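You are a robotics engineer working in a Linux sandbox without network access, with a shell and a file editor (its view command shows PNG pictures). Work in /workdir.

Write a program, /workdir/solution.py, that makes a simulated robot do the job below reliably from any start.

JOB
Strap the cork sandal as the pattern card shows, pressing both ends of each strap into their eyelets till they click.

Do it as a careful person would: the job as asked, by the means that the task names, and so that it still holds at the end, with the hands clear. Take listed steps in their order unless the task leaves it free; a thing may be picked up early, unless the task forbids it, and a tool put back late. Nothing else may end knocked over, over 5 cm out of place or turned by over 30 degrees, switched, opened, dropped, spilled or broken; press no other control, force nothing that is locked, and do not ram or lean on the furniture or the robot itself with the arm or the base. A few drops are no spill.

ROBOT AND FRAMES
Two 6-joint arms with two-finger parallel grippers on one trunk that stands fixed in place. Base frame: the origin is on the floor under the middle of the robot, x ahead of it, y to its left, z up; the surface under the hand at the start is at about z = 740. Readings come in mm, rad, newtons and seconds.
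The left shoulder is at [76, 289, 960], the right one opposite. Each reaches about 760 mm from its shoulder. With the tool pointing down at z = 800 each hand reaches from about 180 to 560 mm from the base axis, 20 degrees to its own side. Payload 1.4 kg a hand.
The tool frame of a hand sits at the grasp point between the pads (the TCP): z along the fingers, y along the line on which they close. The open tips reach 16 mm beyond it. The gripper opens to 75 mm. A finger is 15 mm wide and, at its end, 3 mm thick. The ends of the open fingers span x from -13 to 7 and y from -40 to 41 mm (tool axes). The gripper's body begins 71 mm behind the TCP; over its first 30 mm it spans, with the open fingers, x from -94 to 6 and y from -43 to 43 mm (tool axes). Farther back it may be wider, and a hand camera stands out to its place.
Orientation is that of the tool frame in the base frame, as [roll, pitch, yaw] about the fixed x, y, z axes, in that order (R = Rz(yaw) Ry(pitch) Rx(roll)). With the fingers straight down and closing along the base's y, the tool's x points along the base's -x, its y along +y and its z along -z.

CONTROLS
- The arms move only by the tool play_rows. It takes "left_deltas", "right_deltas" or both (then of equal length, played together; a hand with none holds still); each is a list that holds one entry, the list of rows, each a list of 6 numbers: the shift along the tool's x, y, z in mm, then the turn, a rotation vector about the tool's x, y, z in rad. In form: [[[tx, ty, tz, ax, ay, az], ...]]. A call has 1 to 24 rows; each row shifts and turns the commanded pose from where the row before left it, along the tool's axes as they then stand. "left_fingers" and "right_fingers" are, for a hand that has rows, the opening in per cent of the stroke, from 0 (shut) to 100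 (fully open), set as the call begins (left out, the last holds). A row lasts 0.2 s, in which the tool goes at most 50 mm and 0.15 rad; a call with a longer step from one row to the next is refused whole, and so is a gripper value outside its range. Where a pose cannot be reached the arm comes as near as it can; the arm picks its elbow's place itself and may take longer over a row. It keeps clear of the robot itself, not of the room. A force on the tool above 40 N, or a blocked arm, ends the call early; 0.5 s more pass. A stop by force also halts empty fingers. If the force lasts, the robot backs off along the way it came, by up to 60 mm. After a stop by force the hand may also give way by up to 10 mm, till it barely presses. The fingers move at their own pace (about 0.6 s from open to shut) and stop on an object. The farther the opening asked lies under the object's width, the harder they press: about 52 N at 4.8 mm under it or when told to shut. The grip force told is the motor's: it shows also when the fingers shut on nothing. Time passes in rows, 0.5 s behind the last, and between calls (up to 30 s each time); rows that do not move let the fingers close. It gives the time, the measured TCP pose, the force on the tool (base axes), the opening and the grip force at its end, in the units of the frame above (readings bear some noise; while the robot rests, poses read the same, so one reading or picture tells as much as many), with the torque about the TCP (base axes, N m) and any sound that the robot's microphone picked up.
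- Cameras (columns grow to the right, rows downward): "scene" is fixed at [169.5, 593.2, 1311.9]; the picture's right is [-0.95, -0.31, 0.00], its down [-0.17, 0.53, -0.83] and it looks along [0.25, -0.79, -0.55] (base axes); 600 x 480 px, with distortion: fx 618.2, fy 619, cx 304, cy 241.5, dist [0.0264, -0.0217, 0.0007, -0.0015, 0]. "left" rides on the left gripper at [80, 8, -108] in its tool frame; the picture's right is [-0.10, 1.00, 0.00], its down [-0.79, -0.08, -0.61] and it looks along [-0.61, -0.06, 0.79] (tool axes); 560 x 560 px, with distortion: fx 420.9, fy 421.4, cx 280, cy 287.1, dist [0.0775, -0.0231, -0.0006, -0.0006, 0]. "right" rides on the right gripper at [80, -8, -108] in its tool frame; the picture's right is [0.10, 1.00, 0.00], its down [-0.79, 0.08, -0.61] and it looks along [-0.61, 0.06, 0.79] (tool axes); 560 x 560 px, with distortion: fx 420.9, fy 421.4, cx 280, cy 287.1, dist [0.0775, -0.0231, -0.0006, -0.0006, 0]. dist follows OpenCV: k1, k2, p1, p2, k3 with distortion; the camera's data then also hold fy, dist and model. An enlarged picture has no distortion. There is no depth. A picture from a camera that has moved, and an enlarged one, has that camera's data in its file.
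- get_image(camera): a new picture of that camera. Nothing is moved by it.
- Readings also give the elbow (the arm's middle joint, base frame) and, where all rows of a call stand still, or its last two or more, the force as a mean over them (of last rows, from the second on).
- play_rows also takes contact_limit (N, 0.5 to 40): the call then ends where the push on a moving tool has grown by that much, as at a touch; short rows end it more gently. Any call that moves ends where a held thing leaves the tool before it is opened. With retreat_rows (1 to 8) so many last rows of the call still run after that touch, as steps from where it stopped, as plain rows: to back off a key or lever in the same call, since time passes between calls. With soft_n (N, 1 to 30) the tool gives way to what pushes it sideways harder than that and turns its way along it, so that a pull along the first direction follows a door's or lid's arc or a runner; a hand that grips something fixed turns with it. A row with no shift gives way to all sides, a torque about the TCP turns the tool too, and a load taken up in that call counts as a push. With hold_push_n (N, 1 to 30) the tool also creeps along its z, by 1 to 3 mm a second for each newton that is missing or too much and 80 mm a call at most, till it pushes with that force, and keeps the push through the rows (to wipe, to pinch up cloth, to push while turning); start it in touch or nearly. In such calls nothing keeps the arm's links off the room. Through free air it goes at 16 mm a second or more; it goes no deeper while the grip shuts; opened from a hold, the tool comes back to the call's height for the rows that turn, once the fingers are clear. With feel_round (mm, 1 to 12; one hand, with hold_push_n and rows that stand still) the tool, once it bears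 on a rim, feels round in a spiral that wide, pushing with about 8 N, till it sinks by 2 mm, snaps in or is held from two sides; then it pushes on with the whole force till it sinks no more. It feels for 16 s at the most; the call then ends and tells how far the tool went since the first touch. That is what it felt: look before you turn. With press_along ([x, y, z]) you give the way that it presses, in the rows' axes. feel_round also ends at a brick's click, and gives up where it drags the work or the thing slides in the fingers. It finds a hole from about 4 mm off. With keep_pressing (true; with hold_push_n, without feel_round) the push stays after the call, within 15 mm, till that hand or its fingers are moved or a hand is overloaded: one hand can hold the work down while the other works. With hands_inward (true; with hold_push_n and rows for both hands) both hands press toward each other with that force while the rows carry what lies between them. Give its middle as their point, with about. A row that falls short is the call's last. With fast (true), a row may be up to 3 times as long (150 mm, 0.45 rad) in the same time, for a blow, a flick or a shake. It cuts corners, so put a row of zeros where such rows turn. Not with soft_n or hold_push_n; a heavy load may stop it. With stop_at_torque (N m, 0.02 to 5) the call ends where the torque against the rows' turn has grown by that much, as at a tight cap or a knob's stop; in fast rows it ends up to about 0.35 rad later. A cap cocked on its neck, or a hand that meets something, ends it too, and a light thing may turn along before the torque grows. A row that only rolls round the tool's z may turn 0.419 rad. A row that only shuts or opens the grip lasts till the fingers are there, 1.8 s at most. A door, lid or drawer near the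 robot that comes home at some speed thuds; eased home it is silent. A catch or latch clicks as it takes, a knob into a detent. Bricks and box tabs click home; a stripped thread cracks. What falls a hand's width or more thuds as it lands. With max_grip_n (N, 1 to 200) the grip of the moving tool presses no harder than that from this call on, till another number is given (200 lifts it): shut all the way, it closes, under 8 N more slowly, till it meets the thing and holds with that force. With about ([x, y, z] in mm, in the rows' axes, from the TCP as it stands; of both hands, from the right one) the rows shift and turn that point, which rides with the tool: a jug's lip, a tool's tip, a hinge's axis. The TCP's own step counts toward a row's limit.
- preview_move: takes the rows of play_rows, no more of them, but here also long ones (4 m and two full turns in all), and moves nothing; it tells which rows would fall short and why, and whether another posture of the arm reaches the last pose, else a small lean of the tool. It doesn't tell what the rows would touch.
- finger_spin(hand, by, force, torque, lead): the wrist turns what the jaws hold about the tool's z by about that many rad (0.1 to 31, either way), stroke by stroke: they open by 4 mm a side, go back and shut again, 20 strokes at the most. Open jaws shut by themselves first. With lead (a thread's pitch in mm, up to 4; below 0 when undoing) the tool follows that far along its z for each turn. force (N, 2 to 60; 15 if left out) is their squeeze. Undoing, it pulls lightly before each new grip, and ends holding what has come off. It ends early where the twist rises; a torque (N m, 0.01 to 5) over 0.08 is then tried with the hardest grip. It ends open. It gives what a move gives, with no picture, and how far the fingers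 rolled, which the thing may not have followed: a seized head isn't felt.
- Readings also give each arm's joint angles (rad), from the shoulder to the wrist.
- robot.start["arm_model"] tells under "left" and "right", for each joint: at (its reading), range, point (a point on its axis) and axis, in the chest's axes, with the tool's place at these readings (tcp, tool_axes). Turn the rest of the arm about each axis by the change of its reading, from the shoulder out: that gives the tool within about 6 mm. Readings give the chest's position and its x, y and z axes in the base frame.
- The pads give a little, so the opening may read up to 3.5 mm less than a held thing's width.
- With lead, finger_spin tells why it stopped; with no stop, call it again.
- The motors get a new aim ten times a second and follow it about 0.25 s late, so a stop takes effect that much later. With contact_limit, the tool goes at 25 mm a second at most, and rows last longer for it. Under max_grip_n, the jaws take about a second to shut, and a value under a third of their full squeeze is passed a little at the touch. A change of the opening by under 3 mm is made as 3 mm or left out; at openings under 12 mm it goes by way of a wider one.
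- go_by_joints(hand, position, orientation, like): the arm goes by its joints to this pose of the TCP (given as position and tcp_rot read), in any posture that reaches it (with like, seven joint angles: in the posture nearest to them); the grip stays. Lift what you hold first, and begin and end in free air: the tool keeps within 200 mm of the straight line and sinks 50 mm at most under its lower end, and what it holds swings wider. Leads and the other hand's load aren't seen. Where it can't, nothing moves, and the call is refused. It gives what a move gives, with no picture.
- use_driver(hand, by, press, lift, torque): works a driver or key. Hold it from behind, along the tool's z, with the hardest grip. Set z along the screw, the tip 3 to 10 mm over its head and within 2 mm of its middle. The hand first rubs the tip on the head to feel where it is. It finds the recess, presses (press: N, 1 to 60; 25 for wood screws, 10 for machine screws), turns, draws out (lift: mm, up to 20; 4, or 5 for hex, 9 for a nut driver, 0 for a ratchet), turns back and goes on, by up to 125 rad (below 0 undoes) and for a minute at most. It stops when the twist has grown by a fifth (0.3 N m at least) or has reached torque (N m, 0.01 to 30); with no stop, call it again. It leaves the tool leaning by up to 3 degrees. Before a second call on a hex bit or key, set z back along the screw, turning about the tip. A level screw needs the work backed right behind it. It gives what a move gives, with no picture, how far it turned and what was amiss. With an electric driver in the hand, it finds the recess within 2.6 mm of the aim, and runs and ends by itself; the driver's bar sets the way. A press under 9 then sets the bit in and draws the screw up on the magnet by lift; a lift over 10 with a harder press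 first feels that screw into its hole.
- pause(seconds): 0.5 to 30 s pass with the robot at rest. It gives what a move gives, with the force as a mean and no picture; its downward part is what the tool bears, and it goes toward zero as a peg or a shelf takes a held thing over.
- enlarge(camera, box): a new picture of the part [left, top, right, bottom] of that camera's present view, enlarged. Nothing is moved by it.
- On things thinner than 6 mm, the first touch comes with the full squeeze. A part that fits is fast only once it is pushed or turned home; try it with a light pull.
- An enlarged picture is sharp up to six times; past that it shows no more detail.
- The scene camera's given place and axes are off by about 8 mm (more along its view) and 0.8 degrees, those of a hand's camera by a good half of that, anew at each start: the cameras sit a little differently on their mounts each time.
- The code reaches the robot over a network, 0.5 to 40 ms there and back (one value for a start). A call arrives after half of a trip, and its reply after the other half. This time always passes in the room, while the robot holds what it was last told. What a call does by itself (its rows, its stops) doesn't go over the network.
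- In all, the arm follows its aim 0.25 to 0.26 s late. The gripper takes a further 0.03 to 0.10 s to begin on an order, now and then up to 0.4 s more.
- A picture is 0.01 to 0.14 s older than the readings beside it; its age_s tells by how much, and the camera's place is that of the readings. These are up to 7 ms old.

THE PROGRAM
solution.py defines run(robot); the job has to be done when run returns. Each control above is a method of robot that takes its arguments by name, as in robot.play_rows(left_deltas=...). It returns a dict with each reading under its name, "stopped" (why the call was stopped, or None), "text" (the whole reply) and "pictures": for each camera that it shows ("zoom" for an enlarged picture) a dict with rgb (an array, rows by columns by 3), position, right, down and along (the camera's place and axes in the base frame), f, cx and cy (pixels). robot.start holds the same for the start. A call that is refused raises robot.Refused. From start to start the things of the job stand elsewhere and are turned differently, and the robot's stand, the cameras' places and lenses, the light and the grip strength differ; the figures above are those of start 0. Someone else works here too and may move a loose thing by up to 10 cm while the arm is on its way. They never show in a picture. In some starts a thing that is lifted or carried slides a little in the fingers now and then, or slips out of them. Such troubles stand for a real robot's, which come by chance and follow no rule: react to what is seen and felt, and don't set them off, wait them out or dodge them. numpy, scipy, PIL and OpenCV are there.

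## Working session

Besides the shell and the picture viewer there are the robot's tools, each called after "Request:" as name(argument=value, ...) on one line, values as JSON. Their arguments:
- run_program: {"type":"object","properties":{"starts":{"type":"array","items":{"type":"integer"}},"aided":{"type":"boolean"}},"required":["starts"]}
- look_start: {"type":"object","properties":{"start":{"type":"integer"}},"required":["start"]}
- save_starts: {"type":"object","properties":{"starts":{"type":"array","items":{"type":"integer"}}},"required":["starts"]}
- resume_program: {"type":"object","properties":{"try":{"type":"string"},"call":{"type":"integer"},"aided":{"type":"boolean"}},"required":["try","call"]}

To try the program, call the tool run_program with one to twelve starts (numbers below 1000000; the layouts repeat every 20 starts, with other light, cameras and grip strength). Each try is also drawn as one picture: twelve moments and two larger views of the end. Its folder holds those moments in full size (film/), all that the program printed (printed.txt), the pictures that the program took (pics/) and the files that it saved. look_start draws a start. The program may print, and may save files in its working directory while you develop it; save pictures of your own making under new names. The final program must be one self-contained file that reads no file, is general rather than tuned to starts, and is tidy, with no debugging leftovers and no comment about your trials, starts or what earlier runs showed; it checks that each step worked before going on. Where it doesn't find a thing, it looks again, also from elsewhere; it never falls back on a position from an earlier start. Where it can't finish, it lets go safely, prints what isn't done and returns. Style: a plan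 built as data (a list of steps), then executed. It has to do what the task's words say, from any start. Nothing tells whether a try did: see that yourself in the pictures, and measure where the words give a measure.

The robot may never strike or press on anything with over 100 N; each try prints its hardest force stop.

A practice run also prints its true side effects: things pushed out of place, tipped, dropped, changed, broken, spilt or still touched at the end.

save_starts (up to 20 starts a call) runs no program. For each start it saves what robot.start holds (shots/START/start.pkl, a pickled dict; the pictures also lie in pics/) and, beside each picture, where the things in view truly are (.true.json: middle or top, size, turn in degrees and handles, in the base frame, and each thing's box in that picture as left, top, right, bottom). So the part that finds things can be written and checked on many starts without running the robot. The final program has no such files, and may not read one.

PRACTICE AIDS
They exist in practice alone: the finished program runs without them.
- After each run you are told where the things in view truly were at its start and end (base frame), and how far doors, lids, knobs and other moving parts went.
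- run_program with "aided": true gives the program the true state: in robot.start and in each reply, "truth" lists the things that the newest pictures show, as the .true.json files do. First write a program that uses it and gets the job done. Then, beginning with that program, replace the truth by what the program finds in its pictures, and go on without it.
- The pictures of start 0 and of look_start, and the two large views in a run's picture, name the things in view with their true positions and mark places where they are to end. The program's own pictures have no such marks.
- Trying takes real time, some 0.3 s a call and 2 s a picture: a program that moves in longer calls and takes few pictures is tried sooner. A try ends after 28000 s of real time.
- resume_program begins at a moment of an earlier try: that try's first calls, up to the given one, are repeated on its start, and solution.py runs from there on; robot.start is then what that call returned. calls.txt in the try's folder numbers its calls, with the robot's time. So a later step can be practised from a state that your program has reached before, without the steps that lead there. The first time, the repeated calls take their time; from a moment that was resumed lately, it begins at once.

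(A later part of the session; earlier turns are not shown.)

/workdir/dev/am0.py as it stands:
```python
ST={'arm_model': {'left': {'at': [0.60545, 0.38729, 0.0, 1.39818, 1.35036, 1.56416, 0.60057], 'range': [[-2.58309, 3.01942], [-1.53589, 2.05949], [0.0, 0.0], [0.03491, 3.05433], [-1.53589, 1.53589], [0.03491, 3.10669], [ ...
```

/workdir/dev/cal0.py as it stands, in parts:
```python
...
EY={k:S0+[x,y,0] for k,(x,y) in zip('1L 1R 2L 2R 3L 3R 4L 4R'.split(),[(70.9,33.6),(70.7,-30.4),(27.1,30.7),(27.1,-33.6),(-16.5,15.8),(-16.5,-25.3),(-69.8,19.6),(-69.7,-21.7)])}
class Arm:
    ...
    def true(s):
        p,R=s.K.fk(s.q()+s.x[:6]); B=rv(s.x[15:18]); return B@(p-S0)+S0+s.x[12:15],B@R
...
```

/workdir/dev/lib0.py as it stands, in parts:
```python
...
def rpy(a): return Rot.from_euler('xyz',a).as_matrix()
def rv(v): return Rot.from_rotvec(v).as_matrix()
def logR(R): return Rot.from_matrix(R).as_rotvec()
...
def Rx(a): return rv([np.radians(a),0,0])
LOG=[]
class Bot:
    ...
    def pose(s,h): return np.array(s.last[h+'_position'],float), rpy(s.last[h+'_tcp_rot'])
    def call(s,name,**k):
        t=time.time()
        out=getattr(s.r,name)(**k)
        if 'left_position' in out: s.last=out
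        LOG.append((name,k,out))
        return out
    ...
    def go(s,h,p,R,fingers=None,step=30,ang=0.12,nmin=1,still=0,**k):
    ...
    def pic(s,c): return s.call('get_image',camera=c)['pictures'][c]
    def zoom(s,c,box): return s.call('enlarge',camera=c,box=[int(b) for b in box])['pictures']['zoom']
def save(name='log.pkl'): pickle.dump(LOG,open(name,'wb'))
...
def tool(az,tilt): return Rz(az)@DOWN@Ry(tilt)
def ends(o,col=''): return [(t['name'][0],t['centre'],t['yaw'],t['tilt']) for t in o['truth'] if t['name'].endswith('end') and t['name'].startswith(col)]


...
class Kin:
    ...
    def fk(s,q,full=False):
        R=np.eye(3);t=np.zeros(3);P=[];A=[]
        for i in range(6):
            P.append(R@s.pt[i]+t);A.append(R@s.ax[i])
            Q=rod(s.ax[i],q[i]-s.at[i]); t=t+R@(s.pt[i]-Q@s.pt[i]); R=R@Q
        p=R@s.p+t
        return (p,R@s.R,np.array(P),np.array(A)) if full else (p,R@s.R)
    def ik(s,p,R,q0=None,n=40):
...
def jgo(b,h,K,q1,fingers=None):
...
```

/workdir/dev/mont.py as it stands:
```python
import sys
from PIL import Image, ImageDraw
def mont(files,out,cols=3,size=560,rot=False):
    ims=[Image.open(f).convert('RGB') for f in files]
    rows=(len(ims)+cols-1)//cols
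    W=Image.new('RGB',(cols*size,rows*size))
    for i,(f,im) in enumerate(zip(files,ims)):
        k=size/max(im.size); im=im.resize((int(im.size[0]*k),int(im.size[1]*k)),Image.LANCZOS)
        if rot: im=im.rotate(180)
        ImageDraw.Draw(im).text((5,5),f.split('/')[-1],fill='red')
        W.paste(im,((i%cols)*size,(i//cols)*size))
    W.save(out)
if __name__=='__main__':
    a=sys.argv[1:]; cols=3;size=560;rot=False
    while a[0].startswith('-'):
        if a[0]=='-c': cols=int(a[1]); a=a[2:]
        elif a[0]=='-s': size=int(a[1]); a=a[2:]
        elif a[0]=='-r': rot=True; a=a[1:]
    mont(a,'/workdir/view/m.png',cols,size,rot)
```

```bash
cd /workdir && head -18 runs/010_start0/printed.txt && python3 dev/mont.py -s 420 -c 4 runs/010_start0/pics/*zoom.png
```

```text
[('r', [293.0, -32.0, 759.0], -102.0, 35), ('r', [362.0, -102.0, 788.0], -170.0, 1)]
r err [ 0.  -0.4  0.4] F [-2.5, -0.2, 1.7] w 10.6 t 31.0
0 [ 0.7 -0.5 -0.7] [-0.2  0.2 -0.2] [-2.66, 0.17, 2.29] []
r err [-0.1 -0.4  0.3] F [0.4, -1.0, 1.4] w 10.6 t 32.1
1 [ 0.6 -0.5 -1.8] [-0.2  0.1 -0.1] [0.04, -0.52, 1.87] []
[('r', [292.0, -32.0, 759.0], -102.0, 36), ('r', [362.0, -102.0, 786.0], -170.0, 1)]
r err [ 0.5 -0.4  0.1] F [-2.7, -0.3, 1.5] w 10.6 t 33.3
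2 [ 1.2 -0.5 -2.9] [-0.2  0.1 -0.1] [-2.67, -0.11, 1.89] []
r err [0.5 0.1 0.3] F [-0.4, -0.4, 2.2] w 10.6 t 34.4
3 [ 1.2 -0.  -3.7] [-0.  -0.1 -0.1] [-0.98, -0.58, 3.0] []
[('r', [291.0, -32.0, 759.0], -101.0, 37), ('r', [363.0, -102.0, 784.0], -170.0, 1)]
r err [ 1.4 -0.3  1.2] F [0.3, -1.8, 3.2] w 10.6 t 35.6
4 [ 2.1 -0.4 -3.8] [ 0.4 -0.2 -0.1] [-0.29, -2.03, 3.82] []
r err [ 1.3 -0.1  1.7] F [0.3, -3.0, 4.8] w 10.6 t 36.7
5 [ 2.  -0.2 -4.3] [ 0.4 -0.2 -0.1] [0.03, -3.07, 4.97] []
[('r', [293.0, -31.0, 759.0], -102.0, 38), ('r', [364.0, -102.0, 784.0], -170.0, 1)]
r err [1.3 0.4 1.5] F [-1.8, -0.6, 5.1] w 10.6 t 37.9
6 [ 2.  -0.2 -4.5] [ 0.5 -0.1 -0.2] [-1.64, -1.48, 4.97] []
```

View /workdir/view/m.png

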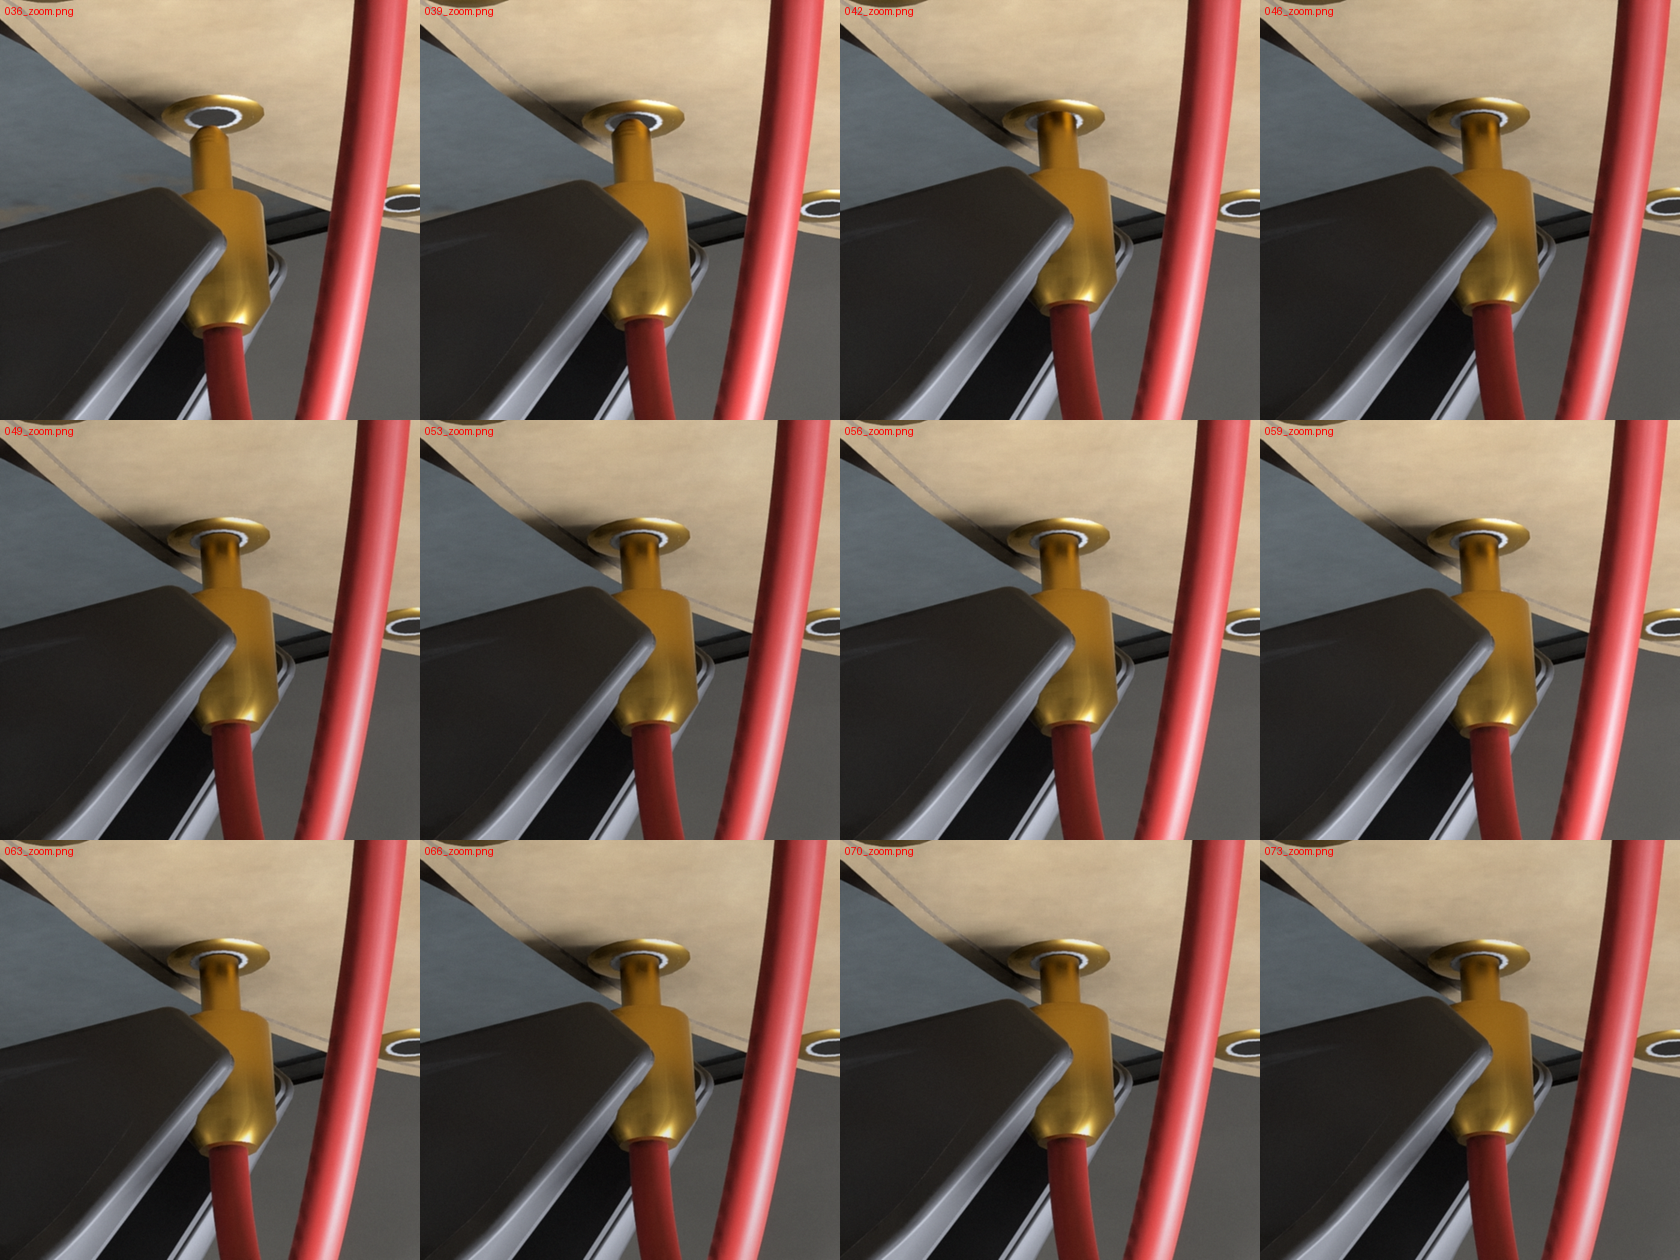

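```bash
cd /workdir && tail -3 runs/010_start0/calls.txt; cat > dev/e8.py <<'EOF'
def extra(o): return [l for l in o['text'].split('\n') if not l.startswith(('left','right','chest','t:','truth'))]
def run(robot):
    b=Bot(robot); L=Arm(b,'left',ST); A=Arm(b,'right',ST); e=EY['2R']
    p,_=A.true(); R=tool(-90,45); b.cmd['right']=(b.cmd['right'][0]-[1.3,2.8,7.6],Rx(-2.2)@b.cmd['right'][1])
    for i in range(26):
        c,C=b.cmd['right']; t,T=A.true()
        o=b.go('right',c+[0,0,-1.5]+0.3*(p-t)*[1,1,0],rv(0.5*logR(R@T.T))@C,still=2)
        t,T=A.true(); print(i,np.round(t-p,1),np.round(np.degrees(logR(T@R.T)),1),o.get('right_mean force'),o['right_torque'],extra(o))
        if i%2==1: L.zoom(e+[0,0,10],45); print(ends(LOG[-1][2],'red'))
        if o['stopped'] or abs(o['right_force'][2])>30 or 'click' in o['text']: break
    L.zoom(e+[0,0,10],45); print(ends(LOG[-1][2],'red')); print(o['text'][-600:],o.keys())
    b.go('right',*b.pose('right'))
    b.go('right',*b.cmd['right'],fingers=30,still=3)
    A.go(p+[0,-40,30],tool(-90,30)); L.zoom(e+[0,0,10],45); print(ends(LOG[-1][2],'red'))
    b.call('pause',seconds=10); b.pic('scene'); b.pic('left'); print(ends(LOG[-1][2],'red'))
    save()
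EOF
cat dev/lib0.py dev/am0.py dev/cal0.py dev/e8.py > solution.py
```

```text
61 53.9 s play_rows
62 55.0 s play_rows
63 55.0 s enlarge
```

Request:
resume_program(try="runs/010_start0", call=62, aided=true)

```text
start 0: the program ran to its end; ended at 96 s after 44 calls; force stops 1, the hardest at 41 N; side effects: none; picture: runs/011_start0/film.png
truly, at the start (base frame, mm): red strap middle [291.0, -170.0, 744.0]; red strap end middle [215.0, -192.0, 746.0], turned -73.0 degrees; red strap end middle [366.0, -147.0, 746.0], turned -73.0 degrees; white strap middle [290.0, 94.0, 744.0]; white strap end middle [203.0, 106.0, 746.0], turned -98.0 degrees; white strap end middle [378.0, 82.0, 746.0], turned -98.0 degrees; green strap middle [424.0, -238.0, 744.0]; green strap end middle [326.0, -235.0, 746.0], turned -92.0 degrees; green strap end middle [522.0, -240.0, 746.0], turned -92.0 degrees; black strap middle [317.0, 39.0, 743.0]; black strap end middle [211.0, 6.0, 746.0], turned -73.0 degrees; black strap end middle [422.0, 72.0, 746.0], turned -73.0 degrees; heel plate middle [324.0, 214.0, 759.0], turned 180.0 degrees; heel tip middle [246.0, 214.0, 762.0], turned 180.0 degrees; block heel middle [399.0, 214.0, 764.0], turned 180.0 degrees; cork sandal sole middle [335.0, -69.0, 760.0], turned 0.0 degrees
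truly, at the end (base frame, mm): red strap middle [333.0, -71.0, 800.0]; red strap end middle [290.0, -29.0, 759.0], turned -103.0 degrees; red strap end middle [365.0, -102.0, 778.0], turned -170.0 degrees; white strap middle [290.0, 94.0, 744.0]; white strap end middle [203.0, 106.0, 746.0], turned -98.0 degrees; white strap end middle [378.0, 82.0, 746.0], turned -98.0 degrees; green strap middle [424.0, -238.0, 744.0]; green strap end middle [326.0, -235.0, 746.0], turned -92.0 degrees; green strap end middle [522.0, -240.0, 746.0], turned -92.0 degrees; black strap middle [317.0, 39.0, 743.0]; black strap end middle [211.0, 6.0, 746.0], turned -73.0 degrees; black strap end middle [422.0, 72.0, 746.0], turned -73.0 degrees; cork sandal sole middle [335.0, -68.0, 760.0], turned 0.0 degrees; pattern card middle [559.0, -20.0, 860.0], turned -92.0 degrees; heel tip middle [246.0, 214.0, 762.0], turned 180.0 degrees; heel plate middle [324.0, 214.0, 759.0], turned 180.0 degrees
, 0.01, -0.03] []
r err [-2.9 12.3 32.2] F [-3.3, -22.7, 29.6] w 10.6 t 80.2
21 [-1.2  2.1 -8.4] [0.9 0.3 0.3] [-3.87, -22.52, 30.03] [-0.44, 0.12, -0.03] []
[('r', [289.0, -31.0, 758.0], -102.0, 43), ('r', [365.0, -102.0, 777.0], -170.0, 0)]
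r err [-3.5 13.3 33.7] F [-3.2, -24.3, 29.6] w 10.6 t 81.4
22 [-1.4  2.5 -8.4] [0.8 0.2 0.2] [-3.21, -24.99, 29.62] [-0.28, 0.09, 0.04] []
STOP stopped in row 2 (right hand): the force on the tool passed its limit at 41 N (the readings are from after the stop); the commanded pose is now the measured one
r err [-3.1 13.2 39.2] F [-0.5, -8.4, 5.7] w 10.6 t 82.2
23 [-0.6  1.7 -4.4] [2.  0.2 0.1] None [-0.1, 0.02, -0.01] ['stops so far: 1, the hardest at 41 N', 'stopped in row 2 (right hand): the force on the tool passed its limit at 41 N (the readings are from after the stop); the commanded pose is now the measured one']
[('r', [289.0, -31.0, 758.0], -102.0, 43), ('r', [365.0, -102.0, 778.0], -170.0, 1)]
[('r', [289.0, -31.0, 758.0], -102.0, 43), ('r', [365.0, -102.0, 778.0], -170.0, 1)]
ight_force: [-0.5, -8.4, 5.7]
right_torque: [-0.1, 0.02, -0.01]
right_grip_width: 10.6
right_gripper_force: 52.2
right_joint angles: [0.127, 0.658, 0.0, 2.274, 0.058, 0.74, 1.723]
right_elbow: [240.1, -276.9, 1168.9]
right joints allow a turn about the tool's z of: [0.175, -4.014]
chest position: [-0.1, -0.1, 959.8]
chest axes: [[1.0, 0.0001, 0.0001], [-0.0001, 1.0, 0.0001], [-0.0001, -0.0001, 1.0]]
stops so far: 1, the hardest at 41 N
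stopped in row 2 (right hand): the force on the tool passed its limit at 41 N (the readings are from after the stop); the commanded pose is now the measured one dict_keys(['stopped', 'text', 't', 'left_position', 'left_tcp_rot', 'left_force', 'left_torque', 'left_grip_width', 'left_gripper_force', 'left_joint angles', 'left_elbow', 'right_position', 'right_tcp_rot', 'right_force', 'right_torque', 'right_grip_width', 'right_gripper_force', 'right_joint angles', 'right_elbow', "right joints allow a turn about the tool's z of", 'chest position', 'chest axes', 'stops so far', 'stopped in row 2 (right hand)', 'truth', 'pictures'])
r err [ 0.1 -0.4 17.3] F [5.3, -3.4, -8.5] w 10.6 t 83.2
r err [-3.3  5.2 32.9] F [2.8, -1.3, -3.9] w 22.7 t 84.7
r err [-0.4 -0.1 27.5] F [3.3, -0.3, -2.0] w 22.7 t 85.9
   true err [-0.3  0.9 27.6] [11.9  1.6  0.9]
[('r', [290.0, -29.0, 759.0], -103.0, 42), ('r', [365.0, -102.0, 778.0], -170.0, 1)]
[('r', [290.0, -29.0, 759.0], -103.0, 42), ('r', [365.0, -102.0, 778.0], -170.0, 1)]
```

```bash
cd /workdir && grep -v "^r err" runs/011_start0/printed.txt | cut -c1-400 && python3 dev/mont.py -s 420 -c 4 runs/011_start0/pics/*zoom.png runs/011_start0/pics/*left.png
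```

```text
0 [-0.2  0.5 -0.3] [ 2. -0.  0.] [1.6, -5.07, 3.93] [-0.01, 0.08, 0.04] []
1 [ 0.4  0.6 -0.6] [1.3 0.3 0.3] [-0.9, -5.05, 3.5] [0.02, -0.03, -0.01] []
[('r', [293.0, -31.0, 759.0], -102.0, 39), ('r', [365.0, -102.0, 782.0], -169.0, 1)]
2 [-0.4  0.6 -1.9] [ 0.8 -0.4  0. ] [1.4, -6.12, 5.79] [0.01, 0.03, 0.0] []
3 [-0.3  0.5 -2.5] [ 0.7 -0.3  0. ] [-1.49, -5.48, 8.46] [-0.03, -0.02, 0.0] []
[('r', [291.0, -31.0, 759.0], -101.0, 40), ('r', [364.0, -102.0, 781.0], -170.0, 0)]
4 [-0.2  0.7 -2.6] [ 0.4 -0.1  0.3] [-2.97, -5.66, 8.95] [0.0, -0.02, -0.04] []
5 [-0.1  0.6 -3. ] [ 0.5 -0.1  0.3] [-1.12, -5.63, 7.93] [-0.03, -0.1, -0.01] []
[('r', [290.0, -31.0, 759.0], -102.0, 40), ('r', [364.0, -102.0, 780.0], -169.0, 0)]
6 [-0.4  0.4 -3.8] [0.5 0.1 0.1] [-2.1, -6.58, 12.28] [-0.13, 0.03, 0.01] []
7 [-0.1  0.7 -4.2] [0.5 0.3 0.2] [-3.11, -8.77, 11.65] [-0.07, -0.01, 0.04] []
[('r', [290.0, -31.0, 759.0], -102.0, 41), ('r', [365.0, -102.0, 779.0], -169.0, 1)]
8 [-0.2  1.1 -5.9] [0.5 0.  0. ] [-0.85, -10.7, 13.37] [-0.1, 0.02, 0.05] []
9 [-0.1  1.  -6.1] [0.5 0.1 0.1] [-4.6, -9.49, 14.89] [-0.19, -0.07, -0.06] []
[('r', [289.0, -30.0, 759.0], -102.0, 42), ('r', [365.0, -102.0, 778.0], -170.0, 1)]
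10 [-0.2  1.  -6.4] [0.6 0.2 0. ] [-5.06, -9.95, 16.64] [-0.25, -0.08, -0.03] []
11 [-0.5  1.1 -6.8] [1.  0.4 0.2] [-5.37, -11.47, 18.34] [-0.26, -0.06, -0.03] []
[('r', [289.0, -31.0, 758.0], -102.0, 42), ('r', [365.0, -102.0, 778.0], -170.0, 1)]
12 [-0.7  1.4 -6.7] [0.9 0.2 0. ] [-0.22, -14.81, 15.92] [-0.19, 0.01, 0.08] []
13 [-0.7  1.4 -7. ] [0.8 0.2 0. ] [-4.74, -14.42, 19.45] [-0.21, -0.05, 0.0] []
[('r', [289.0, -31.0, 758.0], -102.0, 42), ('r', [365.0, -102.0, 778.0], -170.0, 0)]
14 [-0.9  1.5 -7. ] [ 0.9 -0.1 -0.1] [-0.52, -15.37, 18.15] [-0.15, 0.06, 0.11] []
15 [-0.7  1.6 -7.2] [ 0.9 -0.   0.1] [-5.08, -17.84, 23.95] [-0.37, -0.07, 0.01] []
[('r', [289.0, -31.0, 758.0], -102.0, 42), ('r', [365.0, -102.0, 778.0], -170.0, 0)]
16 [-0.7  1.6 -7.3] [ 0.8  0.  -0. ] [-5.92, -17.22, 24.34] [-0.35, -0.06, 0.01] []
17 [-0.7  1.6 -7.4] [ 0.8  0.  -0. ] [-5.44, -18.48, 23.87] [-0.21, -0.06, -0.01] []
[('r', [289.0, -31.0, 758.0], -102.0, 42), ('r', [365.0, -102.0, 778.0], -170.0, 0)]
18 [-0.9  1.8 -7.6] [0.9 0.1 0.1] [-4.68, -20.4, 26.1] [-0.31, -0.02, -0.03] []
19 [-0.8  2.  -7.6] [0.8 0.5 0.1] [-5.11, -20.47, 24.98] [-0.19, -0.06, -0.01] []
[('r', [289.0, -31.0, 758.0], -102.0, 43), ('r', [365.0, -102.0, 778.0], -170.0, 1)]
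20 [-1.2  2.3 -8.1] [0.8 0.5 0.1] [-4.21, -23.49, 28.98] [-0.37, 0.01, -0.03] []
21 [-1.2  2.1 -8.4] [0.9 0.3 0.3] [-3.87, -22.52, 30.03] [-0.44, 0.12, -0.03] []
[('r', [289.0, -31.0, 758.0], -102.0, 43), ('r', [365.0, -102.0, 777.0], -170.0, 0)]
22 [-1.4  2.5 -8.4] [0.8 0.2 0.2] [-3.21, -24.99, 29.62] [-0.28, 0.09, 0.04] []
STOP stopped in row 2 (right hand): the force on the tool passed its limit at 41 N (the readings are from after the stop); the commanded pose is now the measured one
23 [-0.6  1.7 -4.4] [2.  0.2 0.1] None [-0.1, 0.02, -0.01] ['stops so far: 1, the hardest at 41 N', 'stopped in row 2 (right hand): the force on the tool passed its limit at 41 N (the readings are from after the stop); the commanded pose is now the measured one']
[('r', [289.0, -31.0, 758.0], -102.0, 43), ('r', [365.0, -102.0, 778.0], -170.0, 1)]
[('r', [289.0, -31.0, 758.0], -102.0, 43), ('r', [365.0, -102.0, 778.0], -170.0, 1)]
ight_force: [-0.5, -8.4, 5.7]
right_torque: [-0.1, 0.02, -0.01]
right_grip_width: 10.6
right_gripper_force: 52.2
right_joint angles: [0.127, 0.658, 0.0, 2.274, 0.058, 0.74, 1.723]
right_elbow: [240.1, -276.9, 1168.9]
right joints allow a turn about the tool's z of: [0.175, -4.014]
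chest position: [-0.1, -0.1, 959.8]
chest axes: [[1.0, 0.0001, 0.0001], [-0.0001, 1.0, 0.0001], [-0.0001, -0.0001, 1.0]]
stops so far: 1, the hardest at 41 N
stopped in row 2 (right hand): the force on the tool passed its limit at 41 N (the readings are from after the stop); the commanded pose is now the measured one dict_keys(['stopped', 'text', 't', 'left_position', 'left_tcp_rot', 'left_force', 'left_torque', 'left_grip_width', 'left_gripper_force', 'left_joint angles', 'left_elbow', 'right_position', 'right_tcp_rot', 'right_force', 'right_torque', 
   true err [-0.3  0.9 27.6] [11.9  1.6  0.9]
[('r', [290.0, -29.0, 759.0], -103.0, 42), ('r', [365.0, -102.0, 778.0], -170.0, 1)]
[('r', [290.0, -29.0, 759.0], -103.0, 42), ('r', [365.0, -102.0, 778.0], -170.0, 1)]
```

View /workdir/view/m.png

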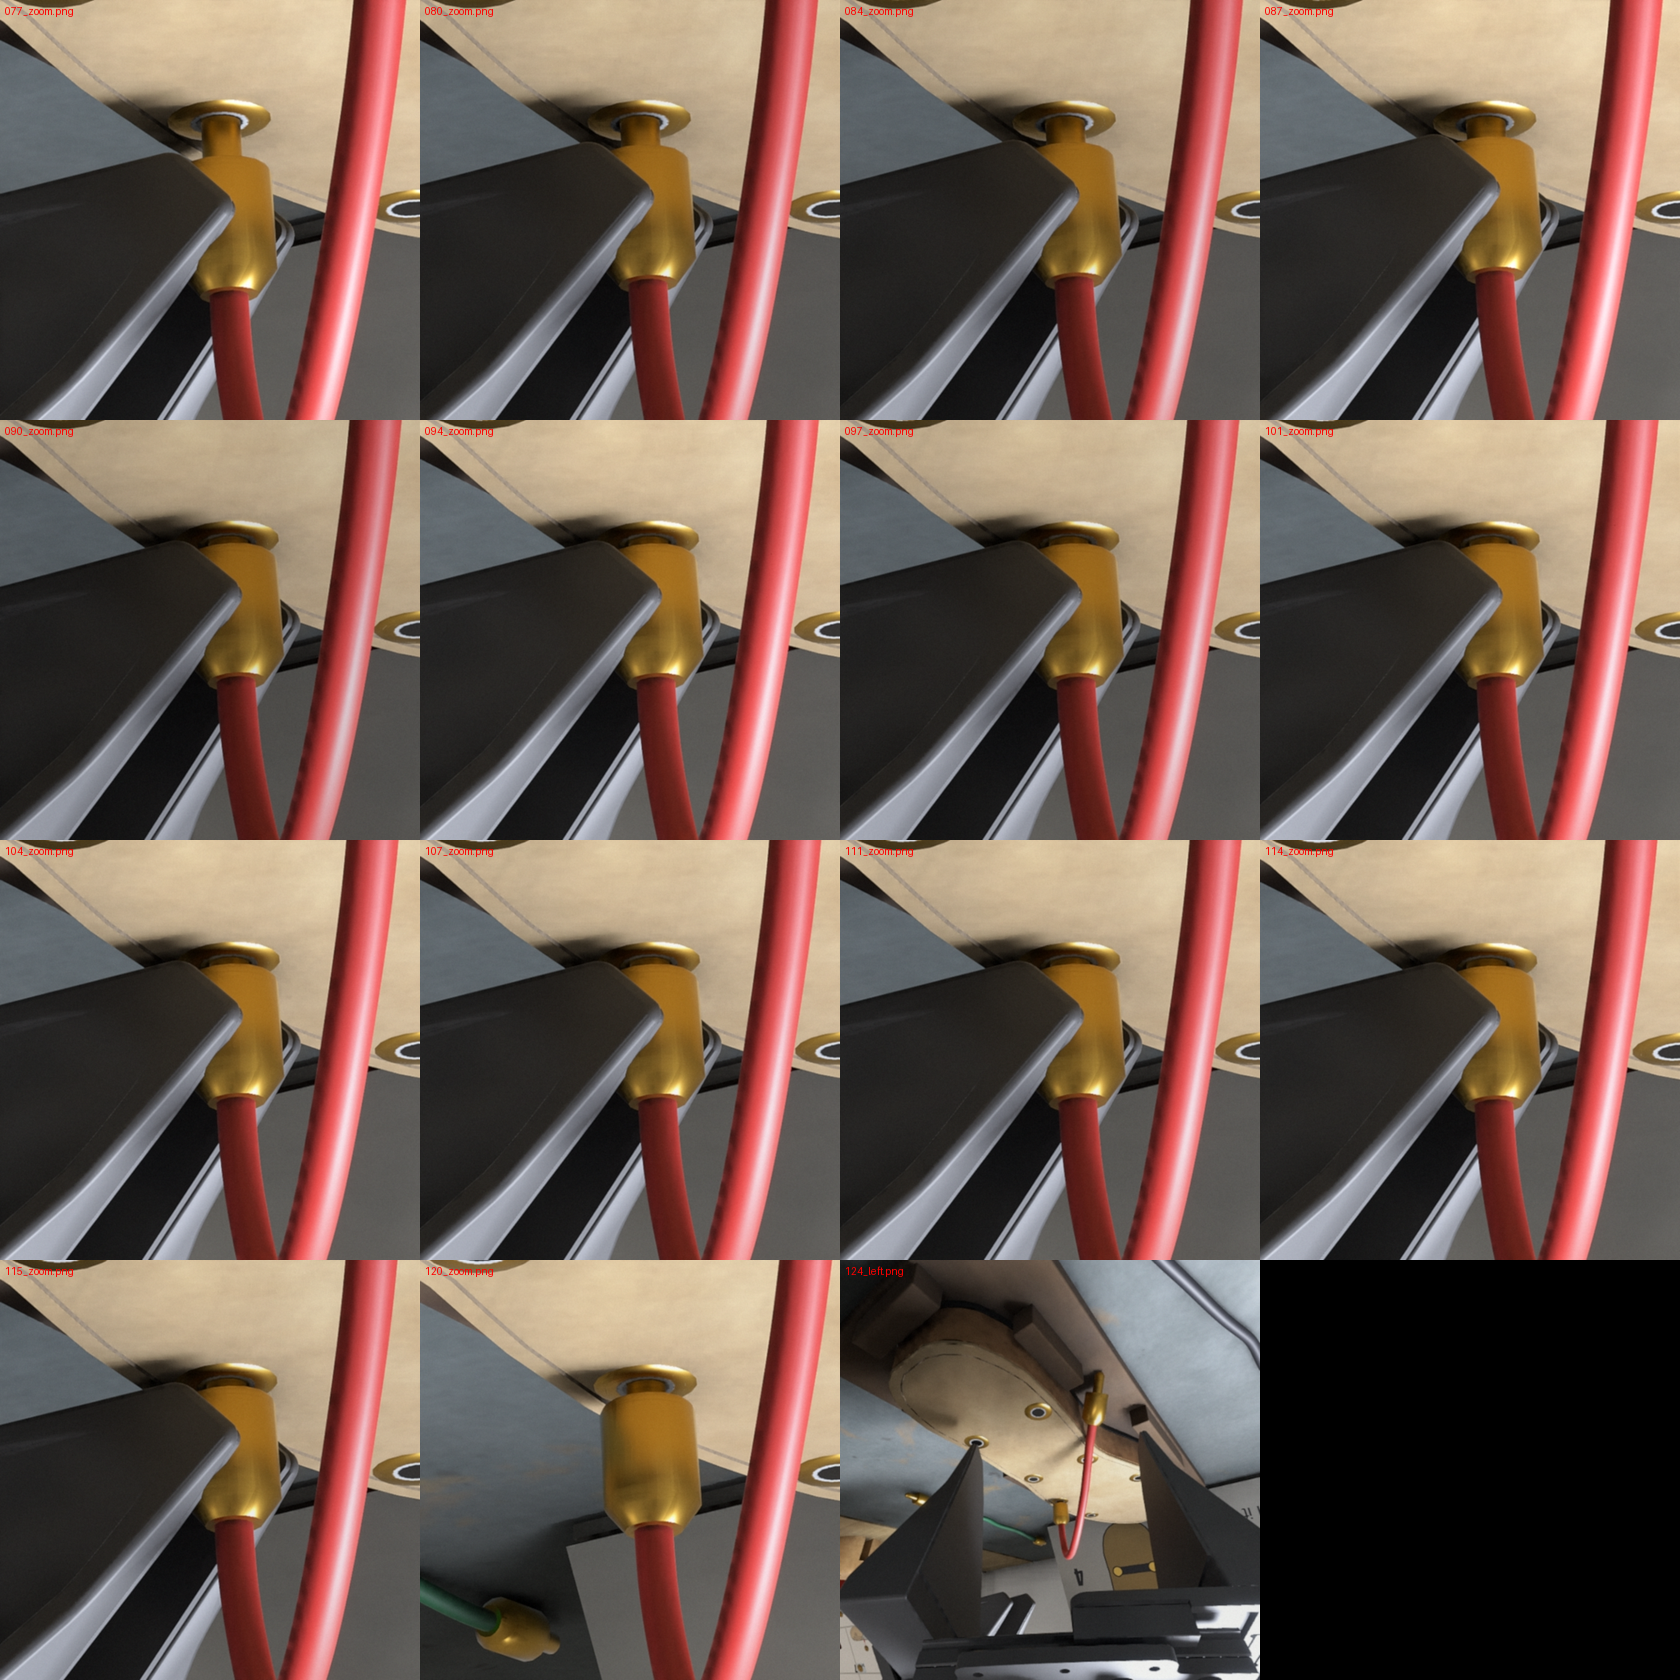

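```bash
cd /workdir && cat > dev/t9.py <<'EOF'
import sys; sys.path.insert(0,'dev')
from lib0 import *
np.set_printoptions(precision=3,suppress=True,linewidth=200)
L9=pickle.load(open('runs/009_start0/log.pkl','rb')); L10=pickle.load(open('runs/010_start0/log.pkl','rb')); L11=pickle.load(open('runs/011_start0/log.pkl','rb'))
st=L9[0][2]; K=Kin(st,'right')
D=[]
for chain in (L9[1:60],L9[1:29]+L10[1:35]+L11[1:35]):
    p=np.array(st['right_position']); R=rpy(st['right_tcp_rot'])
    for n,k,o in chain:
        if n!='play_rows' or 'right_deltas' not in k: continue
        for r in k['right_deltas'][0]: p=p+R@r[:3]; R=R@rv(r[3:])
        if o['stopped']: break
        q0=np.array(o['right_joint angles'])[J]
        q,_=K.ik(np.array(o['right_position']),rpy(o['right_tcp_rot']),q0); qc,_=K.ik(p,R,q)
        a,B,P,A=K.fk(q,True); Jm=np.vstack([np.cross(A,a-P).T/1000,A.T])
        F=np.r_[o.get('right_mean force',o['right_force']),o['right_torque']]
        D.append((q-qc,Jm.T@F))
E=np.array([d[0] for d in D]); T=np.array([d[1] for d in D])
for j in range(6):
    a=np.polyfit(E[:,j],T[:,j],1); print(j,a,np.std(T[:,j]-np.polyval(a,E[:,j])),np.ptp(E[:,j]),np.ptp(T[:,j]))
print(np.c_[E,T][-30:])
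EOF
python3 dev/t9.py
```

```text
0 [304.493  -0.319] 0.6859833033509998 0.020510670164021874 7.791641715249659
1 [253.752   0.048] 0.9559037792514583 0.03350930191772217 8.821238281914887
2 [42.814 -0.163] 0.5232680566626551 0.020713507198862224 2.693569512684919
3 [6.129 0.075] 0.22976409128290115 0.05458885352955368 1.0670714391550145
4 [11.959 -0.262] 0.293958751783552 0.20167178633970761 2.705669071213157
5 [ 4.777 -0.058] 0.08106261385868432 0.029788283497099943 0.42329078990485086
[[ 0.003 -0.008  0.001 -0.01  -0.007  0.012  0.869 -0.614  0.385  0.226 -0.604 -0.089]
 [ 0.004 -0.009 -0.002 -0.003 -0.008  0.012  0.676 -0.868  0.453  0.28  -0.755 -0.158]
 [ 0.003 -0.008 -0.003 -0.    -0.013  0.012  0.528 -0.943  0.508  0.319 -0.703 -0.156]
 [-0.    -0.008 -0.003  0.002 -0.018  0.005  0.099 -1.539 -0.744 -0.098 -0.762  0.072]
 [ 0.001 -0.006 -0.005  0.003 -0.023  0.007  0.451 -1.379  0.217  0.272 -0.948 -0.124]
 [ 0.001 -0.008 -0.004  0.004 -0.025  0.007  0.128 -1.569 -0.211  0.1   -0.874 -0.039]
 [ 0.001 -0.011 -0.002  0.004 -0.028  0.008 -0.057 -1.675 -0.181  0.15  -0.922 -0.014]
 [-0.001 -0.005 -0.001 -0.004 -0.045  0.006 -1.783 -1.26  -0.843 -0.181 -0.155  0.105]
 [-0.003 -0.002 -0.012  0.015 -0.052 -0.002 -1.353 -0.835  0.041  0.104 -0.171 -0.056]
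 [-0.003 -0.006  0.    -0.006 -0.053  0.002 -2.098 -1.816 -1.037 -0.245 -0.337  0.089]
 [-0.004 -0.008  0.002 -0.009 -0.058  0.001 -1.356 -2.202 -0.412  0.058 -0.835 -0.069]
 [-0.004 -0.011 -0.003  0.004 -0.059 -0.004 -1.167 -2.106  0.08   0.286 -0.959 -0.108]
 [-0.005 -0.012 -0.004  0.007 -0.065 -0.008 -1.482 -2.18  -0.542 -0.044 -0.716 -0.108]
 [-0.006 -0.012 -0.004  0.009 -0.069 -0.009 -1.558 -3.161 -0.603  0.138 -1.238 -0.064]
 [-0.007 -0.012 -0.008  0.019 -0.075 -0.012 -1.993 -2.804 -0.065  0.316 -1.061 -0.163]
 [-0.006 -0.01  -0.005  0.009 -0.078 -0.008 -2.991 -3.621 -1.015 -0.027 -1.06  -0.046]
 [-0.006 -0.012 -0.007  0.014 -0.082 -0.009 -2.022 -3.552  0.047  0.407 -1.392 -0.198]
 [-0.007 -0.013 -0.008  0.017 -0.09  -0.009 -2.041 -3.99   0.002  0.431 -1.582 -0.245]
 [-0.01  -0.009 -0.012  0.026 -0.103 -0.014 -2.433 -4.386 -0.002  0.496 -1.732 -0.246]
 [-0.01  -0.012 -0.009  0.023 -0.11  -0.01  -4.305 -4.394 -1.38  -0.113 -1.029 -0.048]
 [-0.011 -0.014 -0.009  0.024 -0.116 -0.011 -3.401 -4.755 -0.245  0.406 -1.69  -0.229]
 [-0.011 -0.017 -0.002  0.014 -0.124 -0.008 -4.381 -4.955 -1.507 -0.104 -1.37  -0.037]
 [-0.012 -0.018 -0.003  0.016 -0.132 -0.01  -4.347 -5.975 -0.572  0.378 -1.946 -0.26 ]
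 [-0.013 -0.02  -0.001  0.015 -0.139 -0.008 -4.    -5.956 -0.334  0.485 -2.098 -0.288]
 [-0.014 -0.022  0.001  0.014 -0.146 -0.008 -4.489 -5.885 -0.401  0.434 -2.046 -0.254]
 [-0.014 -0.023  0.001  0.015 -0.155 -0.009 -5.224 -6.585 -0.836  0.351 -2.113 -0.179]
 [-0.015 -0.023 -0.005  0.029 -0.163 -0.01  -5.143 -6.231 -0.563  0.433 -2.065 -0.25 ]
 [-0.014 -0.023 -0.005  0.032 -0.171 -0.009 -6.228 -7.415 -1.191  0.33  -2.221 -0.144]
 [-0.015 -0.023 -0.008  0.037 -0.18  -0.015 -6.005 -7.691 -1.392  0.345 -2.391 -0.044]
 [-0.014 -0.025 -0.007  0.039 -0.186 -0.014 -6.793 -7.67  -1.502  0.245 -2.269 -0.087]]
```

```bash
cd /workdir && cat > dev/p0.py <<'EOF'
def extra(o): return [l for l in o['text'].split('\n') if not l.startswith(('left','right','chest','t:','truth'))]
KJ=np.array([300,260,200,12,12,12.])
def jac(K,q):
    a,B,P,A=K.fk(q,True); return np.vstack([np.cross(A,a-P).T/1000,A.T])
def press(b,A,fmax=28,look=None):
    h=A.h; K=A.K; q0=A.q(); qc,_=K.ik(*b.cmd[h],q0); t0,T0=A.true(); F=np.array(b.last[h+'_force']); 
    for i,f in enumerate(list(np.arange(4,fmax,1.5))+[fmax]*3):
        q=A.q(); Jm=jac(K,q); dF=np.array([0,0,f])-F
        step=np.r_[-0.4*dF[:2],-np.clip(0.6*dF[2],0,3),0,0,0]
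        qc=qc+Jm.T@step/KJ
        t,T=A.true(); e=np.r_[0,0,0,0.5*logR(T0@T.T)]; qc=qc+np.linalg.solve(Jm,e)
        o=b.go(h,*K.fk(qc),still=3); F=np.array(o.get(h+'_mean force',o[h+'_force']))
        t,T=A.true(); print(i,f,np.round(t-t0,1),np.round(np.degrees(logR(T@T0.T)),1),F,o[h+'_torque'],extra(o))
        if look and i%2: look()
        if o['stopped'] or 'click' in o['text']: break
    for k in (0.5,1): b.go(h,*K.fk(qc+(A.q()-qc)*k),still=1)
EOF
cat > dev/e7.py <<'EOF'
def run(robot):
    b=Bot(robot); L=Arm(b,'left',robot.start); A=Arm(b,'right',robot.start)
    a=np.array([np.cos(np.radians(17)),np.sin(np.radians(17)),0]); c=np.array([366,-147,746.])-9.5*a
    R=tool(17,-45); p=c-R@[3.1,0,12.1]+np.array([-.29,.96,0])*-2
    A.jgo(p+[0,0,70],R,fingers=40)
    A.go(p+[0,0,25],R,fix=1)
    A.go(p+[0,0,8],R,fix=1); A.go(p+[0,0,1.8],R,step=3,fix=1); print(A.true()[0]-p)
    b.go('right',*b.cmd['right'],fingers=0,still=4); A.zoom(c,50)
    A.go(p+[0,0,120],R)
    R=tool(-90,45); e=np.array([364.3,-102.3,772]); p=e+[0,0,0.6+12.5]-R@[3.1,0,12.1]
    A.jgo(p+[0,0,110],R)
    L.jgo([270,-40,850],tool(-30,-25)); L.jgo([270,-40,800],tool(-30,-25))
    A.go(p+[0,0,16],R,fix=1)
    def look(): L.zoom(e+[0,0,10],45); print(ends(LOG[-1][2],'red'))
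    for k in range(2):
        look(); E=ends(LOG[-1][2],'red'); m=min(E,key=lambda t:np.linalg.norm(np.array(t[1])-e)); d=e+[0,0,15.5]-m[1]; p=A.true()[0]+d
        A.go(p,R,fix=2)
    look()
    for i in range(3):
        c,C=b.cmd['right']; o=b.go('right',c+[0,0,-2],C,still=2); print(np.round(A.true()[0]-p,1)); look()
    press(b,A,28,look); look()
    b.go('right',*b.cmd['right'],fingers=30,still=3)
    A.go(p+[0,-40,30],tool(-90,30)); look()
    save()
EOF
cat dev/lib0.py dev/cal0.py dev/p0.py dev/e7.py > solution.py
```

```text
(no output)
```

Request:
run_program(starts=[0], aided=true)

```text
start 0: the program ran to its end; ended at 60 s after 64 calls; force stops 0; side effects: none; picture: runs/012_start0/film.png
truly, at the start (base frame, mm): red strap middle [291.0, -170.0, 744.0]; red strap end middle [215.0, -192.0, 746.0], turned -73.0 degrees; red strap end middle [366.0, -147.0, 746.0], turned -73.0 degrees; white strap middle [290.0, 94.0, 744.0]; white strap end middle [203.0, 106.0, 746.0], turned -98.0 degrees; white strap end middle [378.0, 82.0, 746.0], turned -98.0 degrees; green strap middle [424.0, -238.0, 744.0]; green strap end middle [326.0, -235.0, 746.0], turned -92.0 degrees; green strap end middle [522.0, -240.0, 746.0], turned -92.0 degrees; black strap middle [317.0, 39.0, 743.0]; black strap end middle [211.0, 6.0, 746.0], turned -73.0 degrees; black strap end middle [422.0, 72.0, 746.0], turned -73.0 degrees; heel plate middle [324.0, 214.0, 759.0], turned 180.0 degrees; heel tip middle [246.0, 214.0, 762.0], turned 180.0 degrees; block heel middle [399.0, 214.0, 764.0], turned 180.0 degrees; cork sandal sole middle [335.0, -69.0, 760.0], turned 0.0 degrees
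truly, at the end (base frame, mm): red strap middle [331.0, -73.0, 798.0]; red strap end middle [286.0, -31.0, 758.0], turned -102.0 degrees; red strap end middle [364.0, -103.0, 775.0], turned -168.0 degrees; white strap middle [290.0, 94.0, 744.0]; white strap end middle [203.0, 106.0, 746.0], turned -98.0 degrees; white strap end middle [378.0, 82.0, 746.0], turned -98.0 degrees; green strap middle [424.0, -238.0, 744.0]; green strap end middle [522.0, -240.0, 746.0], turned -92.0 degrees; black strap middle [317.0, 39.0, 743.0]; black strap end middle [211.0, 6.0, 746.0], turned -73.0 degrees; black strap end middle [422.0, 72.0, 746.0], turned -73.0 degrees; cork sandal sole middle [334.0, -69.0, 760.0], turned 0.0 degrees; pattern card middle [559.0, -20.0, 860.0], turned -92.0 degrees; heel tip middle [246.0, 214.0, 762.0], turned 180.0 degrees; heel plate middle [324.0, 214.0, 759.0], turned 180.0 degrees; block heel middle [399.0, 214.0, 764.0], turned 180.0 degrees
, 41), ('r', [365.0, -103.0, 779.0], -168.0, 0)]
r err [ 5.9 17.1 25.2] F [0.1, 1.7, 9.0] w 10.6 t 41.2
8 16.0 [ -0.9  -3.3 -12. ] [-1.4 -0.1 -0.1] [0.8  2.71 8.95] [0.31, -0.12, 0.05] ['heard: snap']
r err [ 6.8 19.3 29.5] F [2.0, 2.6, 11.4] w 10.6 t 42.5
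9 17.5 [ -0.8  -3.9 -12.9] [-0.9 -0.2 -0.2] [ 1.39  2.5  12.81] [0.14, -0.01, 0.0] []
[('r', [286.0, -31.0, 758.0], -102.0, 44), ('r', [364.0, -103.0, 775.0], -168.0, 1)]
r err [ 6.7 22.1 34. ] F [-1.5, 1.6, 17.9] w 10.6 t 43.9
10 19.0 [ -0.9  -4.2 -13.5] [-0.8  0.  -0. ] [-1.08  2.31 17.05] [0.08, -0.08, -0.03] []
r err [ 9.4 23.8 36.9] F [0.0, 1.0, 21.4] w 10.6 t 45.2
11 20.5 [ -1.2  -4.2 -14. ] [-0.3  0.3 -0.1] [-0.6   1.33 20.71] [-0.05, -0.04, -0.03] []
[('r', [286.0, -31.0, 758.0], -102.0, 44), ('r', [364.0, -103.0, 775.0], -168.0, 0)]
r err [ 9.2 24.4 37.3] F [0.3, 0.9, 21.5] w 10.6 t 46.6
12 22.0 [ -2.7  -4.2 -14.8] [-0.2  0.5 -0. ] [ 0.04  0.85 21.26] [0.0, -0.01, -0.03] []
r err [ 9.5 26.  39.4] F [-0.3, 0.9, 22.2] w 10.6 t 47.9
13 23.5 [ -3.1  -4.2 -15.1] [-0.1  0.5 -0. ] [-0.23  0.88 22.72] [-0.07, 0.0, -0.04] []
[('r', [286.0, -31.0, 758.0], -102.0, 44), ('r', [364.0, -103.0, 775.0], -168.0, 0)]
r err [10.2 27.8 41.7] F [0.1, 0.7, 24.5] w 10.6 t 49.2
14 25.0 [ -3.5  -4.1 -15.3] [-0.3  0.5  0. ] [-0.45  0.33 24.23] [-0.06, 0.02, -0.1] []
r err [11.3 29.2 44.1] F [1.2, 1.0, 24.5] w 10.6 t 50.6
15 26.5 [ -3.9  -4.6 -15.6] [-0.1  0.6  0.2] [ 1.19  0.71 24.68] [-0.07, 0.01, -0.04] []
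[('r', [286.0, -31.0, 758.0], -102.0, 44), ('r', [364.0, -103.0, 775.0], -168.0, 0)]
r err [10.5 31.9 47.2] F [-0.7, 0.1, 24.7] w 10.6 t 51.9
16 28 [ -4.   -4.7 -15.9] [-0.1 -0.1 -0.1] [-0.07  0.34 24.3 ] [0.14, 0.03, 0.03] []
r err [11.6 35.5 50.3] F [-1.0, 0.2, 26.0] w 10.6 t 53.3
17 28 [ -4.7  -4.6 -16.9] [-0.2  0.2  0.1] [-0.39  0.29 26.6 ] [0.11, -0.04, 0.02] []
[('r', [286.0, -31.0, 758.0], -102.0, 44), ('r', [364.0, -103.0, 775.0], -168.0, 1)]
r err [12.5 36.6 51.7] F [0.9, 0.4, 26.6] w 10.6 t 54.6
18 28 [ -4.9  -4.7 -17.1] [-0.2  0.1 -0. ] [ 2.04  0.46 26.6 ] [0.12, 0.04, 0.05] []
r err [ 8.1 17.9 31.1] F [2.0, -0.2, 16.1] w 10.6 t 55.8
r err [1.3 1.6 3.8] F [-2.0, -0.4, 2.3] w 10.6 t 56.9
[('r', [287.0, -31.0, 758.0], -102.0, 44), ('r', [364.0, -103.0, 775.0], -168.0, 1)]
r err [2.5 1.2 3.6] F [-0.4, 0.3, 3.9] w 22.7 t 58.4
r err [-0.2  0.6 -1.6] F [0.2, 0.1, -3.4] w 22.7 t 59.6
   true err [-0.2  0.6 -1.6] [ 0.5  0.3 -0.3]
[('r', [286.0, -31.0, 758.0], -102.0, 44), ('r', [364.0, -103.0, 775.0], -168.0, 1)]
```

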